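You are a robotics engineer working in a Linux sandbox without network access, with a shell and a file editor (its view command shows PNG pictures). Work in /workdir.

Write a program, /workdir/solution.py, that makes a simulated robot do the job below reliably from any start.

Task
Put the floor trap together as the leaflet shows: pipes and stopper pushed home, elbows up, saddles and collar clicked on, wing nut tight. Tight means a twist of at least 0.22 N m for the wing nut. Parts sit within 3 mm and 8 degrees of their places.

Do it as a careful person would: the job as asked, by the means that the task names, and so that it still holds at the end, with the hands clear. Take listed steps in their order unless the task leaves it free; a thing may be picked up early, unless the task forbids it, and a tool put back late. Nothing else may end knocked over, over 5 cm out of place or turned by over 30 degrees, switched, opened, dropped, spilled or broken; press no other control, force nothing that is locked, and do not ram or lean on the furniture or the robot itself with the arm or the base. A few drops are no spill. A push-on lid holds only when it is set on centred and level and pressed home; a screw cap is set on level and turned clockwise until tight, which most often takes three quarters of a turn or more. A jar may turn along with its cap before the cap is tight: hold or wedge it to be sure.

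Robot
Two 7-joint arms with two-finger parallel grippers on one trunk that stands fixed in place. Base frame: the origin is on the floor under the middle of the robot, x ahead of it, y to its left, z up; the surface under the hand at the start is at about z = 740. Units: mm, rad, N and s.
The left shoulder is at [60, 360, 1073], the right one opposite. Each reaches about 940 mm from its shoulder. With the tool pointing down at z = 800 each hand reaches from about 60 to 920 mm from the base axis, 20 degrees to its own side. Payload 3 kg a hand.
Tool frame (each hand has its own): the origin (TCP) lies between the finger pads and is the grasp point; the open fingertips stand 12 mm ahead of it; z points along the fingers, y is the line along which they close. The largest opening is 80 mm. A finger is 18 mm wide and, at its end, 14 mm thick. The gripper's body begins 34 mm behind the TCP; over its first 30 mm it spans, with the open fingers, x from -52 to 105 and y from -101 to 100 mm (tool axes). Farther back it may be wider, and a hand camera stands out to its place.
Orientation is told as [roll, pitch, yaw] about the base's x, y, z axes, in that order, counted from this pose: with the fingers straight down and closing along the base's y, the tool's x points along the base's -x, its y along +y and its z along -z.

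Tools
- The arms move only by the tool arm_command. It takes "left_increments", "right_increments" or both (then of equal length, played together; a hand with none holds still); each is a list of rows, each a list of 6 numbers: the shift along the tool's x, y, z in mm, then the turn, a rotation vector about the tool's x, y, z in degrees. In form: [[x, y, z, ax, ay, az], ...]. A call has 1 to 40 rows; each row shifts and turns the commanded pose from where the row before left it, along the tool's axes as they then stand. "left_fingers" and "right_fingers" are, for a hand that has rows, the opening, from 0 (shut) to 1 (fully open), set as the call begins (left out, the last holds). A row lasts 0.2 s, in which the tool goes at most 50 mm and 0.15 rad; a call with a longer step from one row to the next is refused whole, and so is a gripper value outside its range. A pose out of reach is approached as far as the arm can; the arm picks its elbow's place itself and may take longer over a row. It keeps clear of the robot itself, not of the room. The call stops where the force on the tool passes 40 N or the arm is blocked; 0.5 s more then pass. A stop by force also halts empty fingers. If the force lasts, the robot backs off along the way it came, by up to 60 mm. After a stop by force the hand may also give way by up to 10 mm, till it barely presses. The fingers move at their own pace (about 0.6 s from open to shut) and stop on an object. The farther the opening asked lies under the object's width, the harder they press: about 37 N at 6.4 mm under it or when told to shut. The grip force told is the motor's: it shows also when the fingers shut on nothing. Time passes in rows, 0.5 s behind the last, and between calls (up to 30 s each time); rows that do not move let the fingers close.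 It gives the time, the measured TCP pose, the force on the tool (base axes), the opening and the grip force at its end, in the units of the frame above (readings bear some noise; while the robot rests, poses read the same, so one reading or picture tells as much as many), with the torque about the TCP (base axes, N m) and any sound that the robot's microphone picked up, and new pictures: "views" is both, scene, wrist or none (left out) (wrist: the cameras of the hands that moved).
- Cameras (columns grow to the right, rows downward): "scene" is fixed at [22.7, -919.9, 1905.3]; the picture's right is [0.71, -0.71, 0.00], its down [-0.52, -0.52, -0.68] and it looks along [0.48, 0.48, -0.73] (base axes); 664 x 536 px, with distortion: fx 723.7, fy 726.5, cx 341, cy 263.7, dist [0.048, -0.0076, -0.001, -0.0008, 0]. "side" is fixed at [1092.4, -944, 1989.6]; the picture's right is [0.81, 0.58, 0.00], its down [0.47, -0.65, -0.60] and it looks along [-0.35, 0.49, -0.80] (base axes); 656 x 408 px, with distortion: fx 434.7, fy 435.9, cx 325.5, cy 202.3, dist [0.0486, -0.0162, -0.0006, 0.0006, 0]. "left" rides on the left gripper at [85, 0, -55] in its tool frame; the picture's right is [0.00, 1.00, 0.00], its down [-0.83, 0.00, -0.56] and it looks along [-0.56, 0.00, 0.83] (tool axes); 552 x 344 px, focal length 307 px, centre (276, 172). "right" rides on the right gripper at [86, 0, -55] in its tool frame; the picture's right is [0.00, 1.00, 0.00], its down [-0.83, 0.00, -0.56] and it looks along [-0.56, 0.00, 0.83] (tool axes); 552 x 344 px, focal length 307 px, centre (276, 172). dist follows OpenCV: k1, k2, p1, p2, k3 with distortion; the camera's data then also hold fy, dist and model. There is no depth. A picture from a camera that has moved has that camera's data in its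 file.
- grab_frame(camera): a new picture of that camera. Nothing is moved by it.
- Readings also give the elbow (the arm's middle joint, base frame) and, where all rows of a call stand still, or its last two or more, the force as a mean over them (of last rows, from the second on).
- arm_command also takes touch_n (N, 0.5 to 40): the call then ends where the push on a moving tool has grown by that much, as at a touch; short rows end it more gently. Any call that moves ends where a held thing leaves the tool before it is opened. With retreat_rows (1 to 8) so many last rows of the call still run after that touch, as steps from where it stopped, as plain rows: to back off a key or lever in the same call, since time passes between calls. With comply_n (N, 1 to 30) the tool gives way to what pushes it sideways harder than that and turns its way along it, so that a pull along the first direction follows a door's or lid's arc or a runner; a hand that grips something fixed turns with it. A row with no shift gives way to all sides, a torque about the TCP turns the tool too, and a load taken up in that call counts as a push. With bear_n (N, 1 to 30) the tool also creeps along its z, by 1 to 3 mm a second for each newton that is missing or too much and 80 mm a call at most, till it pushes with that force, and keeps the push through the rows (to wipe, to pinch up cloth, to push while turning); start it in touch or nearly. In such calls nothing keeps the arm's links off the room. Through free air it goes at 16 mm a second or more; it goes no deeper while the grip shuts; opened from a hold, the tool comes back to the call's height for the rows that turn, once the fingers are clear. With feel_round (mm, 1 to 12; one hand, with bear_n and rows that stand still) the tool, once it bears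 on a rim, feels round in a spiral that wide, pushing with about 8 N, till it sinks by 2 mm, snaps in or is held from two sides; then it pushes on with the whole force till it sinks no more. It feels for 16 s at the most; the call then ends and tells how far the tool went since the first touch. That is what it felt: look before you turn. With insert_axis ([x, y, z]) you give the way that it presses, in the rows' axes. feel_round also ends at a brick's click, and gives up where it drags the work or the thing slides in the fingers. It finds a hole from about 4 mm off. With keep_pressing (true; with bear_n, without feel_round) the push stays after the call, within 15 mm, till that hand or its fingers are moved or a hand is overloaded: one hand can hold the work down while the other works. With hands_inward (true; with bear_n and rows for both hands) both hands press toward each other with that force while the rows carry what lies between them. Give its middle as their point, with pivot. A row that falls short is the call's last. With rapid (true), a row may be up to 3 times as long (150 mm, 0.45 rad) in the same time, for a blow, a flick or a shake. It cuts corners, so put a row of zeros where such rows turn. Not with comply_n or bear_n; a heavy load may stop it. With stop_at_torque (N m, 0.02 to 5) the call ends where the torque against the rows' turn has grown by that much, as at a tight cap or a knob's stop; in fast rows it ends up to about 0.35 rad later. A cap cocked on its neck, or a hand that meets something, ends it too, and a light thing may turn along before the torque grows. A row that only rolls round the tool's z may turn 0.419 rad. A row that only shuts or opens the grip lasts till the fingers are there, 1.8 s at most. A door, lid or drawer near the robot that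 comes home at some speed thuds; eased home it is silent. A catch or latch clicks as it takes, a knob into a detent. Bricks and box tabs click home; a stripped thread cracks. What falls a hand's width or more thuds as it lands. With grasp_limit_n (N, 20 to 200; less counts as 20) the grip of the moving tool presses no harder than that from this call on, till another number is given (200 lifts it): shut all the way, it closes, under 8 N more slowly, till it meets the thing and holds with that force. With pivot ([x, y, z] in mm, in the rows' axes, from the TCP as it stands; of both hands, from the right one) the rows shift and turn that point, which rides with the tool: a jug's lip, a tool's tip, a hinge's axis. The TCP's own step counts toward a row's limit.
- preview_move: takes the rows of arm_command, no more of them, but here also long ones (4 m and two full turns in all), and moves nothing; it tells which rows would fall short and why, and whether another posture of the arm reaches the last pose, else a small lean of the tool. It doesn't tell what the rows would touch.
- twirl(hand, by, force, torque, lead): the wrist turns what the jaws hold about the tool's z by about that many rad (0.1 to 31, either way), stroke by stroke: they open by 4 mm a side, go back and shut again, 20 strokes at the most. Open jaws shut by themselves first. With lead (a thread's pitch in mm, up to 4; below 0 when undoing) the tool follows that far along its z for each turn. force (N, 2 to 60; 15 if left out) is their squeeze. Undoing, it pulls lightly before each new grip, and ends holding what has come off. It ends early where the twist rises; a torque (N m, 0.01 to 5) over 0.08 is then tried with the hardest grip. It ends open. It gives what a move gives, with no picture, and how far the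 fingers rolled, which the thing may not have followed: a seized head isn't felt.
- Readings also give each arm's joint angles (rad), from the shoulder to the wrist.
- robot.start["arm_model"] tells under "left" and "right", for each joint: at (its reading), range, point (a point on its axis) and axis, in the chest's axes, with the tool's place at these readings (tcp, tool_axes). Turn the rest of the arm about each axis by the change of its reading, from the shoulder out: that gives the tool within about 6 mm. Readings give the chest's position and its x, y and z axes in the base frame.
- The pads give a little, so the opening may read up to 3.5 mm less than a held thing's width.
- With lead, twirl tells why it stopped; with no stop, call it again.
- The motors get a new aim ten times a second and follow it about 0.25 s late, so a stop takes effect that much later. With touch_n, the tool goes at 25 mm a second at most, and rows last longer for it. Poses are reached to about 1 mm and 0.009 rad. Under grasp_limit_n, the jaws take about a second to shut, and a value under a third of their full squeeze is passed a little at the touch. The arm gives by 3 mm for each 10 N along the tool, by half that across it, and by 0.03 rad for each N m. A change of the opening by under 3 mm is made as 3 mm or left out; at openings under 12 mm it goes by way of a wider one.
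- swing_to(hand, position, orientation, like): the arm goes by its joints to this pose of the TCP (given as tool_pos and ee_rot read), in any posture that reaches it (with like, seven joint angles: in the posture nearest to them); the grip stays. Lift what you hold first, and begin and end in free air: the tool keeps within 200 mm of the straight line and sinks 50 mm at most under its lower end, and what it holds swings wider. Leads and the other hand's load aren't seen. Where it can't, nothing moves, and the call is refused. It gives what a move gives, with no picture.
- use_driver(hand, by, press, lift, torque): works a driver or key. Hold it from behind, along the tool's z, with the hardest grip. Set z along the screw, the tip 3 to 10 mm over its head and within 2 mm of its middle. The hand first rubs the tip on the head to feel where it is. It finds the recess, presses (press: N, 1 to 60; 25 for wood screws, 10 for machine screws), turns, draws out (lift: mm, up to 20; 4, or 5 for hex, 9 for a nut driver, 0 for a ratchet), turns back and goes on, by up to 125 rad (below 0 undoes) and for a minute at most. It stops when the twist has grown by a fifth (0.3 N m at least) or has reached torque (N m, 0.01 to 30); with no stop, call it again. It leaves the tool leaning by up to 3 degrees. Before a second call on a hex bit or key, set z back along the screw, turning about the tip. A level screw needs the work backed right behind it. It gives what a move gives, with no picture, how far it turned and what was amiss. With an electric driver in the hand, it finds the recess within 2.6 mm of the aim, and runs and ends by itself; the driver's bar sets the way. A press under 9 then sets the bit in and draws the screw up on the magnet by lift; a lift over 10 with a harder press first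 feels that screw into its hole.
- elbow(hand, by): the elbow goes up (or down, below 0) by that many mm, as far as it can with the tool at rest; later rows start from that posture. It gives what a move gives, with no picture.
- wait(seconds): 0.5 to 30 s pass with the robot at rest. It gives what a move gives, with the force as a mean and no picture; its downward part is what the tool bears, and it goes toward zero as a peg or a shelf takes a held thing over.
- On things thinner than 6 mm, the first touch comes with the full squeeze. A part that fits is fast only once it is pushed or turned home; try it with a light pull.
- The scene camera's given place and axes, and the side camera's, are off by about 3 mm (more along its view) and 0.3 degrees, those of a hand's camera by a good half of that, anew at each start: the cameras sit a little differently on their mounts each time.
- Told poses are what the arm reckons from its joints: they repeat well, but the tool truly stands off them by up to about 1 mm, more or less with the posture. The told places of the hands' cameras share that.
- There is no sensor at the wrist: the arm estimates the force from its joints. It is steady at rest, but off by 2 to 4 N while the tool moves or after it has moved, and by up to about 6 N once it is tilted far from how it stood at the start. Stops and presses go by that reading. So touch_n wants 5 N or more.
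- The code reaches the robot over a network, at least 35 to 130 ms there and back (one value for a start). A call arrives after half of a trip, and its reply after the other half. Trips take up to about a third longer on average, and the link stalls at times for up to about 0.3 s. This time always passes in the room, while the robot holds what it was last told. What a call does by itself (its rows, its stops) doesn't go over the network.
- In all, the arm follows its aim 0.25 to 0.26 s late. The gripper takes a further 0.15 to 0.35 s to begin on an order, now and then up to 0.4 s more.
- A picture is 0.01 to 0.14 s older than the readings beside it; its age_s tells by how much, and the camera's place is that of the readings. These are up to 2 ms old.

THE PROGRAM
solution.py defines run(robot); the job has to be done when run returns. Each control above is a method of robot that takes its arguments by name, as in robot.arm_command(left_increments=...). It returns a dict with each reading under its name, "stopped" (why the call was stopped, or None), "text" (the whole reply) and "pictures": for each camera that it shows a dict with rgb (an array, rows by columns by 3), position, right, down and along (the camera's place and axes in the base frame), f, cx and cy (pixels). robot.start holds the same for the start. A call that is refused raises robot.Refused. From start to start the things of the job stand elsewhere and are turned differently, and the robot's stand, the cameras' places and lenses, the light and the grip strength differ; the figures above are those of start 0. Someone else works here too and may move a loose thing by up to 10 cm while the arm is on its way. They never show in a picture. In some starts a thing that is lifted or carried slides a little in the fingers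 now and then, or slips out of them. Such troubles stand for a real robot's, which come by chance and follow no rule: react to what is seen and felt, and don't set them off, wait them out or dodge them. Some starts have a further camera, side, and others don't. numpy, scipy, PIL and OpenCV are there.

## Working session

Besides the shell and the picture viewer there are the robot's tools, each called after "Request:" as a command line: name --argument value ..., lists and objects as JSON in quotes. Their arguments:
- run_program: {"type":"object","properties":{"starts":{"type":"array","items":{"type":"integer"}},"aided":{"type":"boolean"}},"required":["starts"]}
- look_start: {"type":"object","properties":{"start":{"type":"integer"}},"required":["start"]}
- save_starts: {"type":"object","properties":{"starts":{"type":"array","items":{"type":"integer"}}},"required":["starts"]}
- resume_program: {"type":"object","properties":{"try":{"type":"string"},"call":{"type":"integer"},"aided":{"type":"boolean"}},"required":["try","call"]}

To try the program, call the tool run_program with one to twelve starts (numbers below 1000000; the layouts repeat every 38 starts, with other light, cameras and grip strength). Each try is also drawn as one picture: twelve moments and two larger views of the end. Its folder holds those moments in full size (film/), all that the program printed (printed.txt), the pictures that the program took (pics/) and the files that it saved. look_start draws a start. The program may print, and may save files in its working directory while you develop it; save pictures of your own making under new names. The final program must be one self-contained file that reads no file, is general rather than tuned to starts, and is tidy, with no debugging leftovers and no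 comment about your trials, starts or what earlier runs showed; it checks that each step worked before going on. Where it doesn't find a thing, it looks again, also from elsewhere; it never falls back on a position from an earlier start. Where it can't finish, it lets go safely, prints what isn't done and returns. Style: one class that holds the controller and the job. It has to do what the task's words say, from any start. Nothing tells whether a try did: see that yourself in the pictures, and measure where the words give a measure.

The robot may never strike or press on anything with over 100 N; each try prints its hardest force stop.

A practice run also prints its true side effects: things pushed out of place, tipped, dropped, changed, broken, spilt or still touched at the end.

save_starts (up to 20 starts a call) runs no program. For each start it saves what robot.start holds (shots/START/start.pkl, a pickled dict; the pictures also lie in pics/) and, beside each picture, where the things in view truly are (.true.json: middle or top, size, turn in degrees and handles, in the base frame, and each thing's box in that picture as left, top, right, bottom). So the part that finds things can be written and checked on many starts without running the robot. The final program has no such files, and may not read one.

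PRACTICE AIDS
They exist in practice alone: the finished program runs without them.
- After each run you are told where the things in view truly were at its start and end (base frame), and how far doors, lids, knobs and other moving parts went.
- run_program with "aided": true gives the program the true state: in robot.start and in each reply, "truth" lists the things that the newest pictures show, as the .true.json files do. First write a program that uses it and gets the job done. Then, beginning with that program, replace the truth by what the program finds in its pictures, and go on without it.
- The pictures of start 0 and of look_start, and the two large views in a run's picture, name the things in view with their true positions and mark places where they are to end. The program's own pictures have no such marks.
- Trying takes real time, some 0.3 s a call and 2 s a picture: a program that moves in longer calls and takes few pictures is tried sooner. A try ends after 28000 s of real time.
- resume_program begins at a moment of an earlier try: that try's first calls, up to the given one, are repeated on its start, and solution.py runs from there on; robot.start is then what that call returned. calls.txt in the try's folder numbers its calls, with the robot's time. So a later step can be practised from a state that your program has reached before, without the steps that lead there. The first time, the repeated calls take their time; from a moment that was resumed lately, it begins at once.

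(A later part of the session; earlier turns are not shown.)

```bash
cd /workdir; cat runs/018_start0/log.txt | cut -c1-220
```

```text
#237 t488 TAKE branch l [729. 283. 776.] cost 6.5 w40 lean 13>13 sw [0. 0.] [567.  79. 777.]
   seen [-0.4 -0.4  0.2] q0.48 w 39.0
   held [ 0. -0. -0.  0.  0.  0.] q 0.28/188 0.27/230
   #251 arm_command l [615.4  53.5 777.9] F[-1 -1 -1] T0.01 w38.9 row 11 (left): F changed by as much as was asked; the commanded pose now lies on the row's line, as far along  
#254 t519 TAKE branch r [600.  60. 788.] cost 1.2 w47 lean 3>0 sw [0. 0.] home
   seen [0.5 0.2 1.5] q0.56 w 47.2
   held [-0.8  0.3 -6.   0.  -1.4  0.7] q 0.53/120 0.72/118
   seat [ 0.1 -0.3 -0.2] q0.79/181
   #272 arm_command r [ 753.1 -257.9  799.7] F[-1 -1 -1] T0.18 w47.2 row 15 (right): F changed by as much as was asked; the commanded pose now lies on the row's line, as far along 
Trying again: the right hand did not get through.
   held [ 0.3 -0.5  0.8  0.1  0.7  0.1] q 0.69/135 0.66/131
   #277 arm_command r [570.   79.  800.3] F[-1 -1  0] T0.02 w47.2 row 4 (right): F changed by as much as was asked; the commanded pose now lies on the row's line, as far along  
#280 t578 TAKE branch r [601.  61. 788.] cost 1.2 w47 lean 3>0 sw [0. 0.] home
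   seen [0.4 0.7 1. ] q0.56 w 47.2
   held [-0.3  0.9 -6.4 -0.3 -1.6  0.9] q 0.53/137 0.71/135
   seat [-0.2 -0.4 -0.3] q0.79/182
   #295 arm_command r [ 753.9 -257.1  799.2] F[ 0 -1 -1] T-0.02 w47.2 row 15 (right): F changed by as much as was asked; the commanded pose now lies on the row's line, as far along 
Trying again: the right hand did not get through.
   held [ 0.4 -1.   0.3  0.3  0.8  0.4] q 0.69/119 0.68/121
   #300 arm_command r [569.2  79.1 800. ] F[ 0 -1 -1] T0.02 w47.2 row 6 (right): F changed by as much as was asked; the commanded pose now lies on the row's line, as far along  
#303 t619 TAKE branch r [602.  62. 788.] cost 1.2 w47 lean 3>0 sw [0. 0.] home
   seen [-1.9 -0.3  1.1] q0.57 w 47.2
   held [-0.8  0.4 -6.   0.1 -1.7  0.6] q 0.53/121 0.71/118
   seat [ 0.1 -0.2 -0.2] q0.79/182
   #318 arm_command r [ 753.1 -258.2  799.1] F[ 0 -1 -2] T-0.02 w47.2 row 15 (right): F changed by as much as was asked; the commanded pose now lies on the row's line, as far along 
Trying again: the right hand did not get through.
   held [ 0.5 -0.7  0.6  0.3  1.1  0.4] q 0.68/133 0.68/134
   #323 arm_command r [568.5  79.6 799.9] F[ 0  0 -1] T0.16 w47.2 row 6 (right): F changed by as much as was asked; the commanded pose now lies on the row's line, as far along  
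#326 t660 TAKE branch r [600.  63. 788.] cost 1.2 w47 lean 3>0 sw [0. 0.] home
   seen [-0.7  1.7  1.5] q0.56 w 47.2
   held [-0.7  0.3 -7.   0.1 -1.3  0.8] q 0.51/119 0.70/119
   seat [ 0.1 -0.3 -0. ] q0.79/182
   #341 arm_command r [ 754.2 -257.1  798.6] F[ 1 -1 -1] T0.14 w47.2 row 15 (right): F changed by as much as was asked; the commanded pose now lies on the row's line, as far along 
Trying again: the right hand did not get through.
   held [ 0.4 -0.5  0.6  0.2  0.6  0.3] q 0.69/134 0.68/134
   #346 arm_command r [565.9  80.  799.4] F[ 1 -1 -2] T0.08 w47.2 row 4 (right): F changed by as much as was asked; the commanded pose now lies on the row's line, as far along  
#349 t702 TAKE branch r [600.  65. 788.] cost 1.2 w47 lean 3>0 sw [0. 0.] home
   seen [-1.9 -0.5  1. ] q0.59 w 47.2
   held [-0.9  0.3 -6.5  0.2 -1.4 -0.1] q 0.53/121 0.70/118
   seat [ 0.1 -0.2 -0.1] q0.80/181
   #364 arm_command r [ 753.9 -258.4  799.3] F[ 1  0 -1] T0.02 w47.2 row 15 (right): F changed by as much as was asked; the commanded pose now lies on the row's line, as far along 
Trying again: the right hand did not get through.
   held [ 0.5 -0.4  0.6  0.3  0.7  0.3] q 0.67/129 0.67/128
   #369 arm_command r [563.3  79.9 800. ] F[1 0 0] T0.13 w47.2 row 6 (right): F changed by as much as was asked; the commanded pose now lies on the row's line, as far along  
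#372 t743 TAKE branch r [598.  65. 788.] cost 1.2 w47 lean 3>0 sw [0. 0.] home
   seen [-2.9 -0.5  0.6] q0.58 w 47.2
   held [-0.8  0.3 -5.6  0.  -1.5  0.3] q 0.67/119 0.71/120
   seat [ 0.  -0.2 -0.1] q0.79/182
   held [ 0.1  0.1 -0.9  0.  -0.2  0.2] q 0.72/119 0.72/119
   seat [-0.2 -0.1 -0.1] q0.78/121
   #388 enter r [ 753.1 -257.8  799.1] F[-2 -2  8] T0.28 w47.2  
   #389 enter r [ 750.1 -246.2  799.1] F[ 1 -2 -1] T0.03 w47.2 row 9 (right): F changed by as much as was asked; the commanded pose now lies on the row's line, as far along  
   #390 enter r [ 750.5 -247.   798.7] F[-1  1 10] T-0.05 w47.2  
   #391 enter r [ 750.2 -246.5  798.8] F[ 0 -2 -1] T0.04 w47.2 row 4 (right): F changed by as much as was asked; the commanded pose now lies on the row's line, as far along  
   #392 enter r [ 750.7 -248.   798.9] F[0 0 8] T-0.03 w47.2  
   #393 enter r [ 748.9 -245.3  798.9] F[ 0 -1 -2] T0.09 w47.2 row 5 (right): F changed by as much as was asked; the commanded pose now lies on the row's line, as far along  
   #394 enter r [ 750.  -247.1  798.4] F[-1  2  5] T0.02 w47.2  
   #395 enter r [ 748.9 -245.1  798.7] F[ 0 -2 -1] T0.01 w47.2 row 5 (right): F changed by as much as was asked; the commanded pose now lies on the row's line, as far along  
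   #396 enter r [ 750.9 -246.9  798.6] F[0 0 5] T-0.03 w47.2  
   #397 enter r [ 749.7 -245.6  798.6] F[ 2 -1 -1] T-0.06 w47.2 row 4 (right): F changed by as much as was asked; the commanded pose now lies on the row's line, as far along  
   #398 enter r [ 752.7 -247.7  798.9] F[0 1 6] T-0.05 w47.2  
   #399 enter r [ 752.1 -246.9  798.7] F[ 1 -1 -1] T0.13 w47.2 row 4 (right): F changed by as much as was asked; the commanded pose now lies on the row's line, as far along  
   #400 enter r [ 753.  -248.3  798.7] F[0 2 8] T0.06 w47.2  
   #401 enter r [ 752.6 -247.1  798.6] F[ 0 -1 -3] T0.09 w47.2 row 5 (right): F changed by as much as was asked; the commanded pose now lies on the row's line, as far along  
   #402 enter r [ 752.4 -248.   798.7] F[ 1  3 11] T0.06 w47.2  
   #403 enter r [ 752.2 -248.4  798.7] F[ 0 -1 -2] T0.05 w47.2 row 4 (right): F changed by as much as was asked; the commanded pose now lies on the row's line, as far along  
   #404 enter r [ 749.6 -251.3  798.7] F[2 2 8] T0.02 w47.2  
   #405 enter r [ 748.2 -247.7  798.6] F[ 1 -2 -2] T-0.03 w47.2 row 5 (right): F changed by as much as was asked; the commanded pose now lies on the row's line, as far along  
   #406 enter r [ 748.8 -249.7  798.6] F[-1  0  3] T-0.06 w47.2  
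   #407 enter r [ 748.2 -246.7  798.7] F[ 2 -1 -2] T-0.14 w47.2 row 6 (right): F changed by as much as was asked; the commanded pose now lies on the row's line, as far along  
   #408 enter r [ 750.8 -248.4  798.5] F[-1  0  5] T-0.07 w47.2  
   #409 enter r [ 750.2 -245.6  798.6] F[ 1 -1  2] T0.02 w47.2 row 5 (right): F changed by as much as was asked; the commanded pose now lies on the row's line, as far along  
   #410 enter r [ 753.  -246.8  798.8] F[ 0  2 11] T0.07 w47.2  
   #411 enter r [ 752.8 -246.8  798.7] F[ 0 -1 -1] T0.06 w47.2 row 4 (right): F changed by as much as was asked; the commanded pose now lies on the row's line, as far along  
   #412 enter r [ 754.2 -247.8  798.5] F[ 0  2 12] T0.04 w47.2  
   #413 enter r [ 754.2 -247.7  798.5] F[ 0  0 -1] T-0.01 w47.2 row 4 (right): F changed by as much as was asked; the commanded pose now lies on the row's line, as far along  
   #414 enter r [ 754.1 -255.4  798.7] F[0 2 7] T-0.05 w47.2  
Trying again: the branch does not go in.
   held [-0.3 -0.4  0.7 -0.1  0.8  0.4] q 0.63/118 0.64/117
   #419 arm_command r [560.8  77.3 799.3] F[ 0 -1 -2] T0.02 w47.2 row 4 (right): F changed by as much as was asked; the commanded pose now lies on the row's line, as far along  
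#422 t815 TAKE branch r [595.  65. 788.] cost 1.2 w47 lean 3>0 sw [0. 0.] home
   seen [-2.4 -3.1  0.9] q0.60 w 47.2
   held [-1.2  0.3 -6.5 -0.4 -1.6  1.1] q 0.51/120 0.70/117
   seat [ 0.2 -0.2 -0.3] q0.80/181
   #435 arm_command r [ 753.9 -258.2  799.1] F[ 0 -1 -2] T0.05 w47.2 row 15 (right): F changed by as much as was asked; the commanded pose now lies on the row's line, as far along 
Trying again: the right hand did not get through.
   held [ 0.8 -0.3  0.6  0.3  0.9  0.1] q 0.66/120 0.65/122
   #440 arm_command r [559.9  76.9 799.9] F[ 1  1 -1] T0.13 w47.2 row 6 (right): F changed by as much as was asked; the commanded pose now lies on the row's line, as far along  
#443 t854 TAKE branch r [593.  63. 788.] cost 1.2 w47 lean 3>0 sw [0. 0.] home
   seen [-0.6  0.6  1.5] q0.60 w 47.2
   held [-1.6  0.4 -6.  -0.4 -1.3  0.7] q 0.52/119 0.71/118
   seat [ 0.2 -0.2 -0.2] q0.79/180
   #456 arm_command r [ 754.8 -258.5  799.5] F[ 1  0 -1] T0.04 w47.2 row 15 (right): F changed by as much as was asked; the commanded pose now lies on the row's line, as far along 
Trying again: the right hand did not get through.
   held [-0.1 -0.6  1.   0.1  2.5  0. ] q 0.65/121 0.65/128
   #461 arm_command r [557.9  78.6 799.9] F[ 1 -1 -1] T0.17 w47.2 row 5 (right): F changed by as much as was asked; the commanded pose now lies on the row's line, as far along  
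#464 t893 TAKE branch r [593.  64. 788.] cost 1.2 w47 lean 3>0 sw [0. 0.] home
   seen [-0.6  0.1  0.7] q0.59 w 47.2
   held [-0.7  0.2 -6.3  0.3 -1.4  1.4] q 0.54/119 0.72/117
   seat [ 0.1 -0.3 -0.2] q0.79/182
   held [-0.1  0.3 -0.6 -0.1 -0.2 -0.1] q 0.70/118 0.69/118
   seat [ 0.1 -0.1 -0.1] q0.76/118
   #480 enter r [ 754.8 -258.   799.3] F[-2  0  7] T0.13 w47.2  
   #481 enter r [ 751.3 -246.4  799.2] F[ 0 -1 -1] T0.07 w47.2 row 9 (right): F changed by as much as was asked; the commanded pose now lies on the row's line, as far along  
   #482 enter r [ 752.  -247.9  798.9] F[-1  2 10] T-0.10 w47.2  
   #483 enter r [ 751.6 -247.   799.1] F[ 0  0 -2] T-0.05 w47.2 row 4 (right): F changed by as much as was asked; the commanded pose now lies on the row's line, as far along  
   #484 enter r [ 751.8 -249.4  798.8] F[-1  2  9] T0.10 w47.2  
   #485 enter r [ 752.  -249.9  799. ] F[0 0 0] T0.19 w47.2 row 4 (right): F changed by as much as was asked; the commanded pose now lies on the row's line, as far along  
   #486 enter r [ 751.7 -250.9  798.6] F[1 2 7] T0.12 w47.2  
   #487 enter r [ 749.7 -246.1  798.7] F[ 1 -1  0] T-0.05 w47.2 row 6 (right): F changed by as much as was asked; the commanded pose now lies on the row's line, as far along  
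   #488 enter r [ 751.4 -248.6  798.7] F[-2 -1 10] T-0.03 w47.2  
   #489 enter r [ 750.5 -245.5  798.7] F[ 2 -1 -2] T0.01 w47.2 row 5 (right): F changed by as much as was asked; the commanded pose now lies on the row's line, as far along  
   #490 enter r [ 753.1 -247.4  798.9] F[-2  2  7] T0.03 w47.2  
   #491 enter r [ 752.9 -247.   798.9] F[-1 -1  0] T0.02 w47.2 row 4 (right): F changed by as much as was asked; the commanded pose now lies on the row's line, as far along  
   #492 enter r [ 753.6 -248.   798.9] F[-1  2 11] T0.00 w47.2  
   #493 enter r [ 752.5 -246.5  798.7] F[ 1  0 -1] T0.05 w47.2 row 6 (right): F changed by as much as was asked; the commanded pose now lies on the row's line, as far along  
   #494 enter r [ 752.  -247.2  798.7] F[ 1  4 14] T0.04 w47.2  
   #495 enter r [ 751.9 -247.4  798.7] F[ 0  0 -2] T0.03 w47.2 row 3 (right): F changed by as much as was asked; the commanded pose now lies on the row's line, as far along  
   #496 enter r [ 750.7 -250.1  798.9] F[ 3  2 10] T0.06 w47.2  
   #497 enter r [ 748.9 -248.5  798.4] F[ 0 -2 -1] T-0.01 w47.2 row 5 (right): F changed by as much as was asked; the commanded pose now lies on the row's line, as far along  
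   #498 enter r [ 749.9 -250.4  798.6] F[-1  1  4] T-0.01 w47.2  
   #499 enter r [ 749.4 -246.1  798.6] F[ 1 -1 -2] T-0.04 w47.2 row 6 (right): F changed by as much as was asked; the commanded pose now lies on the row's line, as far along  
   #500 enter r [ 751.2 -248.3  798.7] F[ 0 -1  4] T0.04 w47.2  
   #501 enter r [ 746.  -232.   798.6] F[ 0 -3  4] T-0.06 w47.2  
   ahead 3.2
   #512 arm_command r [ 743.4 -228.8  798.9] F[  6 -21   4] T-0.14 w47.2  heard: snap
   push True calls 11 F [  5.8 -20.8   4.4] ahead -0.7
   verify [-0.9 -0.2 -0.1 -0.1  0.2 -0. ] q0.62/216
#516 t959 TAKE branch l [652. 302. 776.] cost 2.0 w47 lean 3>0 sw [0. 0.] home
   seen [-0.1 -1.  -0.1] q0.60 w 47.2
   held [-2.2  1.2 -3.4 -1.   1.6  0.1] q 0.63/132 0.66/132
   seat [-0.7  0.5 -0.5] q0.54/191
   held [ 0.8  0.3 -1.1 -0.3  0.5 -0.1] q 0.68/136 0.68/136
   seat [-0.8  0.6 -0.2] q0.66/128
   #535 enter l [755.  100.5 799.5] F[-3 -1  5] T-0.06 w47.2  
   #536 enter l [750.1  85.8 799. ] F[-3 -1 -1] T-0.14 w47.2 row 11 (left): F changed by as much as was asked; the commanded pose now lies on the row's line, as far along  
   #537 enter l [751.3  86.5 799.3] F[-4 -4  6] T-0.27 w47.2  
   #538 enter l [750.3  81.8 799. ] F[-1 -1 -1] T-0.15 w47.2 row 6 (left): F changed by as much as was asked; the commanded pose now lies on the row's line, as far along a 
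   #539 enter l [751.1  82.9 799. ] F[-3 -4  4] T-0.20 w47.2  
   #540 enter l [750.   79.9 799.1] F[0 0 0] T-0.18 w47.2 row 5 (left): F changed by as much as was asked; the commanded pose now lies on the row's line, as far along a 
   #541 enter l [749.6  82.3 799.1] F[-1 -1  3] T-0.35 w47.2  
   #542 enter l [747.3  74.3 799.1] F[-1  2  4] T-0.23 w47.2  
   ahead 3.5
   #553 arm_command l [743.7  68.5 799.3] F[-4 19  7] T-0.21 w47.2  heard: snap
   push True calls 11 F [-3.9 19.2  6.6] ahead -3.2
   verify [-2.9  0.8 -0.5  0.9  1.7 -0.8] q0.52/217
#557 t1014 TAKE branch l [570. 291. 776.] cost 1.2 w47 lean 3>0 sw [0. 0.] home
   seen [-0.2 -0.7  0.2] q0.59 w 47.2
   held [-3.8 -0.3 -5.6  1.1  2.2  0.5] q 0.47/128 0.62/122
   seat [-0.1 -0.4 -0.3] q0.48/220
   held [ 0.2 -0.3 -0.3  0.1 -0.3  0.4] q 0.72/132 0.73/130
   seat [-0.1 -0.5  0. ] q0.48/184
   #574 enter l [ 541.7 -193.   798.9] F[-2  3  6] T-0.01 w47.2  
   #575 enter l [ 551.1 -186.2  798.8] F[-1  1 -2] T-0.19 w47.2 row 9 (left): F changed by as much as was asked; the commanded pose now lies on the row's line, as far along a 
   #576 enter l [ 550.7 -188.4  799. ] F[-3  3  8] T-0.15 w47.2  
   #577 enter l [ 551.1 -188.1  798.8] F[-3 -2 -2] T-0.14 w47.2 row 4 (left): F changed by as much as was asked; the commanded pose now lies on the row's line, as far along a 
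   #578 enter l [ 550.2 -187.7  798.7] F[ 0 -1  8] T-0.10 w47.2  
   #579 enter l [ 551.3 -186.8  798.4] F[-2  1 -1] T-0.14 w47.2 row 5 (left): F changed by as much as was asked; the commanded pose now lies on the row's line, as far along a 
   #580 enter l [ 549.8 -187.1  798.7] F[1 0 6] T0.07 w47.2  
   #581 enter l [ 551.5 -185.2  798.6] F[-3 -2 -1] T-0.15 w47.2 row 6 (left): F changed by as much as was asked; the commanded pose now lies on the row's line, as far along a 
   #582 enter l [ 550.4 -185.9  798.6] F[0 2 5] T-0.07 w47.2  
   #583 enter l [ 551.9 -184.   798.4] F[ 0  0 -3] T-0.11 w47.2 row 6 (left): F changed by as much as was asked; the commanded pose now lies on the row's line, as far along a 
   #584 enter l [ 550.4 -186.1  798.8] F[-2 -1  4] T0.02 w47.2  
   #585 enter l [ 552.3 -184.   798.6] F[-2 -1 -2] T0.05 w47.2 row 5 (left): F changed by as much as was asked; the commanded pose now lies on the row's line, as far along a 
< truncated lines 166-606 >
....2] q0.59 w 11.4
   held [-0.5 -0.7 -1.7  0.1 -0.9 -0.3] q 0.51/161 0.54/160
   seat [-0.5 -0.1 -0.4] q0.46/290
   held [ 0.1 -0.2 -0.3  0.1  0.7 -0. ] q 0.52/163 0.52/162
   seat [-0.7  0.  -0.4] q0.54/310
   #1373 enter r [ 743.5 -229.5  865.3] F[ 0  0 -1] T0.09 w11.4  
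   #1374 enter r [ 743.8 -229.2  850.5] F[ 1  0 -2] T0.18 w11.4 row 10 (right): F changed by as much as was asked; the commanded pose now lies on the row's line, as far along 
   #1375 enter r [ 742.7 -229.4  851. ] F[ 6  1 -7] T0.06 w11.4  
   #1376 enter r [ 742.7 -229.5  850.8] F[ 4  1 -1] T0.06 w11.4 row 4 (right): F changed by as much as was asked; the commanded pose now lies on the row's line, as far along  
   #1377 enter r [ 742.8 -229.4  851.1] F[ 6  0 -7] T0.11 w11.4  
   #1378 enter r [ 742.9 -229.4  850.9] F[ 4 -1 -2] T0.09 w11.4 row 4 (right): F changed by as much as was asked; the commanded pose now lies on the row's line, as far along  
   #1379 enter r [ 742.8 -229.4  851. ] F[ 4 -2 -6] T0.09 w11.4  
   #1380 enter r [ 742.9 -229.3  850.9] F[ 1 -3 -1] T0.07 w11.4 row 5 (right): F changed by as much as was asked; the commanded pose now lies on the row's line, as far along  
   #1381 enter r [ 744.  -228.9  850.8] F[-2 -3 -4] T0.02 w11.4  
   #1382 enter r [ 744.2 -228.9  850.5] F[-1 -3  0] T0.04 w11.4 row 4 (right): F changed by as much as was asked; the commanded pose now lies on the row's line, as far along  
   #1383 enter r [ 743.9 -228.9  850.8] F[-1  0 -6] T0.04 w11.4  
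   #1384 enter r [ 744.1 -229.2  851.2] F[-3  0 -3] T0.06 w11.4 row 4 (right): F changed by as much as was asked; the commanded pose now lies on the row's line, as far along  
   #1385 enter r [ 743.5 -230.   852.9] F[ 0  2 -5] T0.00 w11.4  
   #1386 enter r [ 743.7 -230.   852.9] F[-1  2 -3] T-0.04 w11.4 row 5 (right): F changed by as much as was asked; the commanded pose now lies on the row's line, as far along  
   #1387 enter r [ 742.1 -230.5  856.7] F[ 2  1 -1] T-0.01 w11.4  
   #1388 enter r [ 742.2 -230.6  856.8] F[3 1 1] T0.04 w11.4 row 4 (right): F changed by as much as was asked; the commanded pose now lies on the row's line, as far along  
   #1389 enter r [ 740.5 -228.1  859. ] F[ 2  0 -1] T0.04 w11.4  
   #1390 enter r [ 741.5 -228.9  857. ] F[ 4  0 -1] T0.02 w11.4 row 5 (right): F changed by as much as was asked; the commanded pose now lies on the row's line, as far along  
   #1391 enter r [ 743.1 -226.   859.4] F[ 2  0 -2] T0.01 w11.4  
   #1392 enter r [ 743.8 -227.5  856.8] F[ 0 -4  1] T0.02 w11.4 row 5 (right): F changed by as much as was asked; the commanded pose now lies on the row's line, as far along  
   #1393 enter r [ 745.7 -228.   859.2] F[ 1  0 -1] T0.16 w11.4  
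   #1394 enter r [ 745.5 -228.1  857.4] F[ 0 -1 -1] T0.19 w11.4 row 5 (right): F changed by as much as was asked; the commanded pose now lies on the row's line, as far along  
   #1395 enter r [ 745.4 -232.3  860. ] F[ 1  0 -2] T0.13 w11.4  
   #1396 enter r [ 745.7 -231.9  858.9] F[ 0  1 -2] T0.10 w11.4 row 4 (right): F changed by as much as was asked; the commanded pose now lies on the row's line, as far along  
   #1397 enter r [ 741.4 -232.2  861.3] F[ 1 -1 -2] T-0.11 w11.4  
   #1398 enter r [ 742.2 -231.6  858.1] F[1 2 1] T-0.06 w11.4 row 6 (right): F changed by as much as was asked; the commanded pose now lies on the row's line, as far along  
   #1399 enter r [ 743.3 -230.3  864.8] F[ 0 -1 -2] T0.05 w11.4  
Trying again: the bung does not go in.
   held [ 0.5  1.4 -0.1 -0.4 -0.6  0.4] q 0.47/169 0.53/159
   #1405 arm_command r [667.7 161.7 771.2] F[ 0  0 -2] T0.04 w11.4 row 10 (right): F changed by as much as was asked; the commanded pose now lies on the row's line, as far along 
#1408 t2393 TAKE bung r [667. 160. 756.] cost 0.9 w12 lean 5>5 sw [0. 0.] home
   seen [-0.1  0.6  0.6] q0.60 w 11.4
   held [-1.5 -0.8 -1.9  0.1 -0.5 -0.2] q 0.53/151 0.54/153
   seat [-0.6 -0.2 -0.3] q0.49/281
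   held [ 0.1 -0.2 -0.3  0.   0.8  0. ] q 0.53/153 0.53/153
   seat [-0.9 -0.  -0.4] q0.52/334
   #1425 enter r [ 743.3 -228.3  864.9] F[ 1  0 -2] T0.12 w11.4  
   #1426 enter r [ 744.  -228.1  850.4] F[ 1  0 -2] T0.05 w11.4 row 10 (right): F changed by as much as was asked; the commanded pose now lies on the row's line, as far along 
   #1427 enter r [ 742.7 -228.6  851.6] F[ 7  2 -8] T0.07 w11.4  
   #1428 enter r [ 742.5 -228.8  850.2] F[ 3 -1  5] T0.08 w11.4  
   #1429 enter r [ 742.5 -228.7  850.4] F[ 7  0 -6] T0.08 w11.4  
   #1430 enter r [ 742.6 -228.6  850.2] F[ 2  0 -1] T0.06 w11.4 row 4 (right): F changed by as much as was asked; the commanded pose now lies on the row's line, as far along  
   #1431 enter r [ 743.  -227.9  850.9] F[ 0 -2 -5] T0.11 w11.4  
   #1432 enter r [ 743.8 -227.9  850.4] F[ 0 -2 -2] T0.10 w11.4 row 4 (right): F changed by as much as was asked; the commanded pose now lies on the row's line, as far along  
   #1433 enter r [ 743.9 -227.8  851.1] F[ 0 -1 -7] T0.09 w11.4  
   #1434 enter r [ 744.1 -227.9  851.1] F[-1 -2 -3] T0.10 w11.4 row 4 (right): F changed by as much as was asked; the commanded pose now lies on the row's line, as far along  
   #1435 enter r [ 744.  -228.4  851.7] F[-2  1 -7] T0.09 w11.4  
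   #1436 enter r [ 744.1 -228.5  851.8] F[-4  1 -3] T0.09 w11.4 row 5 (right): F changed by as much as was asked; the commanded pose now lies on the row's line, as far along  
   #1437 enter r [ 743.6 -229.   854.4] F[-2  3 -4] T-0.08 w11.4  
   #1438 enter r [ 743.6 -229.   854.1] F[-2  2 -3] T-0.05 w11.4 row 4 (right): F changed by as much as was asked; the commanded pose now lies on the row's line, as far along  
   #1439 enter r [ 741.1 -230.3  857.7] F[2 1 0] T0.15 w11.4  
   #1440 enter r [ 742.5 -229.2  853.8] F[ 4  2 -4] T0.19 w11.4 row 5 (right): F changed by as much as was asked; the commanded pose now lies on the row's line, as far along  
   #1441 enter r [ 740.5 -228.   858.3] F[ 3 -2  0] T-0.03 w11.4  
   #1442 enter r [ 741.5 -228.1  856.9] F[ 5 -1  0] T0.12 w11.4 row 5 (right): F changed by as much as was asked; the commanded pose now lies on the row's line, as far along  
   #1443 enter r [ 743.6 -226.2  860.7] F[ 1 -1 -3] T0.03 w11.4  
   #1444 enter r [ 743.8 -227.   856.6] F[ 0 -3 -1] T0.10 w11.4 row 5 (right): F changed by as much as was asked; the commanded pose now lies on the row's line, as far along  
   #1445 enter r [ 746.  -227.5  858.6] F[ 0 -1 -1] T0.06 w11.4  
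   #1446 enter r [ 745.7 -227.2  857.6] F[-2 -1  2] T0.04 w11.4 row 5 (right): F changed by as much as was asked; the commanded pose now lies on the row's line, as far along  
   #1447 enter r [ 745.5 -230.7  859.8] F[ 0 -1 -2] T0.03 w11.4  
   #1448 enter r [ 745.4 -230.6  858.2] F[ 0  0 -1] T0.07 w11.4 row 4 (right): F changed by as much as was asked; the commanded pose now lies on the row's line, as far along  
   #1449 enter r [ 741.6 -230.8  860.8] F[ 0  1 -1] T-0.03 w11.4  
   #1450 enter r [ 742.8 -229.1  850.1] F[ 3  2 -1] T0.06 w11.4 row 8 (right): F changed by as much as was asked; the commanded pose now lies on the row's line, as far along  
   #1451 enter r [ 742.6 -231.5  864.6] F[ 2  0 -2] T0.09 w11.4  
Trying again: the bung does not go in.
   held [ 0.   1.4 -1.  -0.5 -0.7  0.1] q 0.48/163 0.55/154
   #1457 arm_command r [667.7 160.5 770.6] F[ 0  0 -1] T0.06 w11.4 row 10 (right): F changed by as much as was asked; the commanded pose now lies on the row's line, as far along 
#1460 t2477 TAKE bung r [667. 161. 756.] cost 0.9 w12 lean 5>5 sw [0. 0.] home
   seen [-0.1 -0.7  0.2] q0.59 w 11.4
   held [-1.1 -0.8 -1.8  0.1 -1.2 -0.3] q 0.54/154 0.54/157
   seat [-0.3 -0.2 -0.2] q0.48/278
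   held [ 0.  -0.2 -0.5  0.1  0.8  0. ] q 0.53/152 0.53/152
   seat [-1.  -0.1 -0.3] q0.56/327
   #1477 enter r [ 743.4 -228.8  865.5] F[ 0 -1 -1] T0.07 w11.4  
   #1478 enter r [ 743.9 -228.9  850.9] F[ 0 -1 -2] T0.12 w11.4 row 10 (right): F changed by as much as was asked; the commanded pose now lies on the row's line, as far along 
   #1479 enter r [ 742.5 -228.9  851. ] F[ 6  1 -8] T0.03 w11.4  
   #1480 enter r [ 742.5 -228.9  850.9] F[ 3  2 -1] T0.05 w11.4 row 5 (right): F changed by as much as was asked; the commanded pose now lies on the row's line, as far along  
   #1481 enter r [ 742.5 -228.9  851. ] F[ 9  1 -6] T-0.02 w11.4  
   #1482 enter r [ 742.7 -228.9  850.9] F[ 5 -2 -1] T0.00 w11.4 row 5 (right): F changed by as much as was asked; the commanded pose now lies on the row's line, as far along  
   #1483 enter r [ 742.6 -228.9  851. ] F[ 5 -2 -5] T-0.01 w11.4  
   #1484 enter r [ 742.7 -228.9  850.9] F[ 1 -2  0] T-0.04 w11.4 row 5 (right): F changed by as much as was asked; the commanded pose now lies on the row's line, as far along  
   #1485 enter r [ 744.  -228.7  851.7] F[-1  0 -6] T-0.06 w11.4  
   #1486 enter r [ 744.2 -228.6  851.7] F[-3 -2 -3] T-0.06 w11.4 row 4 (right): F changed by as much as was asked; the commanded pose now lies on the row's line, as far along  
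   #1487 enter r [ 744.  -228.7  852.1] F[-3  2 -7] T-0.02 w11.4  
   #1488 enter r [ 744.  -228.8  852.1] F[-3  1 -3] T-0.03 w11.4 row 4 (right): F changed by as much as was asked; the commanded pose now lies on the row's line, as far along  
   #1489 enter r [ 743.6 -229.3  853.3] F[ 2  4 -7] T-0.04 w11.4  
   #1490 enter r [ 743.7 -229.4  853.2] F[ 0  2 -3] T-0.06 w11.4 row 5 (right): F changed by as much as was asked; the commanded pose now lies on the row's line, as far along  
   #1491 enter r [ 742.4 -229.1  854.7] F[ 6  3 -7] T0.06 w11.4  
   #1492 enter r [ 742.7 -229.3  853.7] F[ 3  2 -3] T-0.03 w11.4 row 5 (right): F changed by as much as was asked; the commanded pose now lies on the row's line, as far along  
   #1493 enter r [ 740.6 -228.6  858.8] F[ 2 -2  0] T-0.05 w11.4  
   #1494 enter r [ 741.5 -228.5  857.5] F[ 3 -1  0] T-0.06 w11.4 row 5 (right): F changed by as much as was asked; the commanded pose now lies on the row's line, as far along  
   #1495 enter r [ 742.7 -224.9  859.7] F[ 1 -1 -1] T0.01 w11.4  
   #1496 enter r [ 743.  -227.8  856.3] F[ 0 -1  0] T0.00 w11.4 row 5 (right): F changed by as much as was asked; the commanded pose now lies on the row's line, as far along  
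   #1497 enter r [ 746.2 -226.4  859.1] F[ 1 -1 -1] T-0.02 w11.4  
   #1498 enter r [ 746.3 -226.3  859.2] F[ 0  0 -1] T0.01 w11.4 row 3 (right): F changed by as much as was asked; the commanded pose now lies on the row's line, as far along  
   #1499 enter r [ 744.5 -233.   861.5] F[ 1  1 -1] T-0.01 w11.4  
   #1500 enter r [ 745.1 -232.   859.4] F[ 1  0 -1] T-0.01 w11.4 row 5 (right): F changed by as much as was asked; the commanded pose now lies on the row's line, as far along  
   #1501 enter r [ 741.6 -231.6  861.6] F[ 1 -1 -2] T0.09 w11.4  
   #1502 enter r [ 742.7 -229.5  855.2] F[ 3  2 -4] T0.05 w11.4 row 7 (right): F changed by as much as was asked; the commanded pose now lies on the row's line, as far along  
   #1503 enter r [ 742.3 -231.4  866.3] F[ 1  0 -2] T0.00 w11.4  
Trying again: the bung does not go in.
   held [ 0.2  1.5 -0.2 -0.4 -0.6  0.2] q 0.48/163 0.53/158
   #1509 arm_command r [668.2 160.3 771.6] F[1 0 0] T0.10 w11.4 row 9 (right): F changed by as much as was asked; the commanded pose now lies on the row's line, as far along  
#1512 t2559 TAKE bung r [667. 160. 756.] cost 0.9 w12 lean 5>5 sw [0. 0.] home
   seen [-0.1 -1.   0.4] q0.60 w 11.4
   held [-1.4 -1.1 -1.8  0.3 -0.8 -0.3] q 0.55/152 0.53/153
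   seat [-0.6 -0.2 -0.1] q0.47/288
   held [0.1 0.1 0.2 0.  0.7 0.2] q 0.52/154 0.53/153
   seat [-0.6  0.3 -0.1] q0.50/344
   #1529 enter r [ 743.6 -228.2  866. ] F[ 2  0 -1] T0.05 w11.4  
   #1530 enter r [ 744.  -228.2  850.7] F[ 2  2 -3] T0.16 w11.4 row 10 (right): F changed by as much as was asked; the commanded pose now lies on the row's line, as far along 
   #1531 enter r [ 742.8 -228.5  851.7] F[ 6  2 -7] T0.10 w11.4  
   #1532 enter r [ 742.9 -228.4  851.1] F[2 1 4] T0.11 w11.4  
   #1533 enter r [ 742.9 -228.5  851.6] F[ 4  0 -8] T0.07 w11.4  
   #1534 enter r [ 743.4 -228.1  851. ] F[ 2  0 -2] T0.03 w11.4 row 4 (right): F changed by as much as was asked; the commanded pose now lies on the row's line, as far along  
   #1535 enter r [ 743.3 -228.1  851.2] F[ 1 -4 -6] T0.06 w11.4  
   #1536 enter r [ 743.7 -228.1  850.8] F[ 1 -3 -2] T0.01 w11.4 row 4 (right): F changed by as much as was asked; the commanded pose now lies on the row's line, as far along  
   #1537 enter r [ 743.9 -228.1  850.9] F[-2 -3 -6] T0.05 w11.4  
   #1538 enter r [ 743.9 -228.1  850.8] F[-2 -3 -2] T0.03 w11.4 row 4 (right): F changed by as much as was asked; the commanded pose now lies on the row's line, as far along  
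   #1539 enter r [ 743.8 -227.9  850.8] F[-3 -3 -6] T0.06 w11.4  
   #1540 enter r [ 744.  -227.9  850.7] F[-3 -2 -1] T-0.03 w11.4 row 4 (right): F changed by as much as was asked; the commanded pose now lies on the row's line, as far along  
   #1541 enter r [ 743.8 -228.   850.8] F[-1  1 -6] T-0.05 w11.4  
   #1542 enter r [ 744.  -228.1  850.7] F[-1  0 -1] T-0.09 w11.4 row 4 (right): F changed by as much as was asked; the commanded pose now lies on the row's line, as far along  
   #1543 enter r [ 742.5 -228.7  851.9] F[ 4  0 -8] T0.00 w11.4  
   #1544 enter r [ 742.8 -229.2  850.5] F[ 1 -1 -2] T-0.01 w11.4 row 4 (right): F changed by as much as was asked; the commanded pose now lies on the row's line, as far along  
   #1545 enter r [ 742.6 -228.8  850.7] F[ 6 -5 -8] T0.02 w11.4  
   #1546 enter r [ 742.6 -228.3  850.6] F[ 3 -3 -2] T-0.05 w11.4 row 4 (right): F changed by as much as was asked; the commanded pose now lies on the row's line, as far along  
   #1547 enter r [ 743.1 -227.9  850.8] F[ 1 -8 -5] T0.06 w11.4  
   #1548 enter r [ 743.1 -227.9  850.8] F[ 0 -2 -2] T0.01 w11.4 row 3 (right): F changed by as much as was asked; the commanded pose now lies on the row's line, as far along  
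   #1549 enter r [ 744.4 -228.1  851. ] F[-5 -1 -4] T0.05 w11.4  
   #1550 enter r [ 744.6 -228.2  850.9] F[-4 -1  0] T0.00 w11.4 row 4 (right): F changed by as much as was asked; the commanded pose now lies on the row's line, as far along  
   #1551 enter r [ 744.5 -228.3  851. ] F[-7  2 -4] T0.05 w11.4  
   #1552 enter r [ 744.4 -228.3  851. ] F[ 0 -1 -1] T-0.07 w11.4 row 3 (right): F changed by as much as was asked; the commanded pose now lies on the row's line, as far along  
   #1553 enter r [ 743.  -229.6  851.9] F[ 5  2 -7] T-0.04 w11.4  
   #1554 enter r [ 743.1 -229.5  851.1] F[ 4  0 -3] T-0.06 w11.4 row 4 (right): F changed by as much as was asked; the commanded pose now lies on the row's line, as far along  
   #1555 enter r [ 743.3 -230.   866.3] F[ 1 -1 -3] T-0.01 w11.4  
Trying again: the bung does not go in.
   held [ 0.3  1.4 -0.8 -0.3 -0.6  0.4] q 0.48/164 0.55/154
   #1561 arm_command r [667.5 159.7 771.3] F[1 0 0] T0.10 w11.4 row 11 (right): F changed by as much as was asked; the commanded pose now lies on the row's line, as far along 
Not done: bung, bung, bung, collar, lid, nut
#1567 t2650 end pics 158 cpu 56
```

```bash
cd /workdir; ls; wc -l src/*.py; cat build.sh; ls runs | tail -20
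```

```text
ba.py
base.py
build.sh
crop.py
dev.py
exp.py
geo.py
kin.py
lab.py
last.sh
m_grip.py
m_parts.py
m_trap.py
m_trap2.py
m_trap3.py
m_x.py
meas.py
pics
runs
sheet.py
shots
solution.py
src
start0
t1.py
t10.py
t11.py
t12.py
t13.py
t14.py
t15.py
t16.py
t2.py
t3.py
t4.py
t5.py
t6.py
t7.py
t8.py
t9.py
tmp
truth.py
   86 src/dev_log.py
  156 src/p1_geometry.py
   56 src/p2_arm.py
  130 src/p3_models.py
  150 src/p4_vision.py
  161 src/p5_find.py
  218 src/p6_plan.py
  533 src/p7_job.py
 1490 total
#!/bin/bash
# build.sh [resume_run call] ; STOP=name
cd /workdir; cat src/p[1-7]*.py src/dev_log.py > solution.py
if [ -n "$1" ]; then echo "RESUME=('$1',$2)" >> solution.py; else echo "RESUME=None" >> solution.py; fi
echo "STOP='$STOP'" >> solution.py; python3 -c "import ast;ast.parse(open('solution.py').read())"
006_start0
007_start0
008_start0
009_start0
010_start0
011_start0
012_start0
013_start0
014_start0
014_start1
014_start10
014_start12
014_start17
014_start21
014_start24
014_start28
015_start7
016_start0
017_start0
018_start0
```

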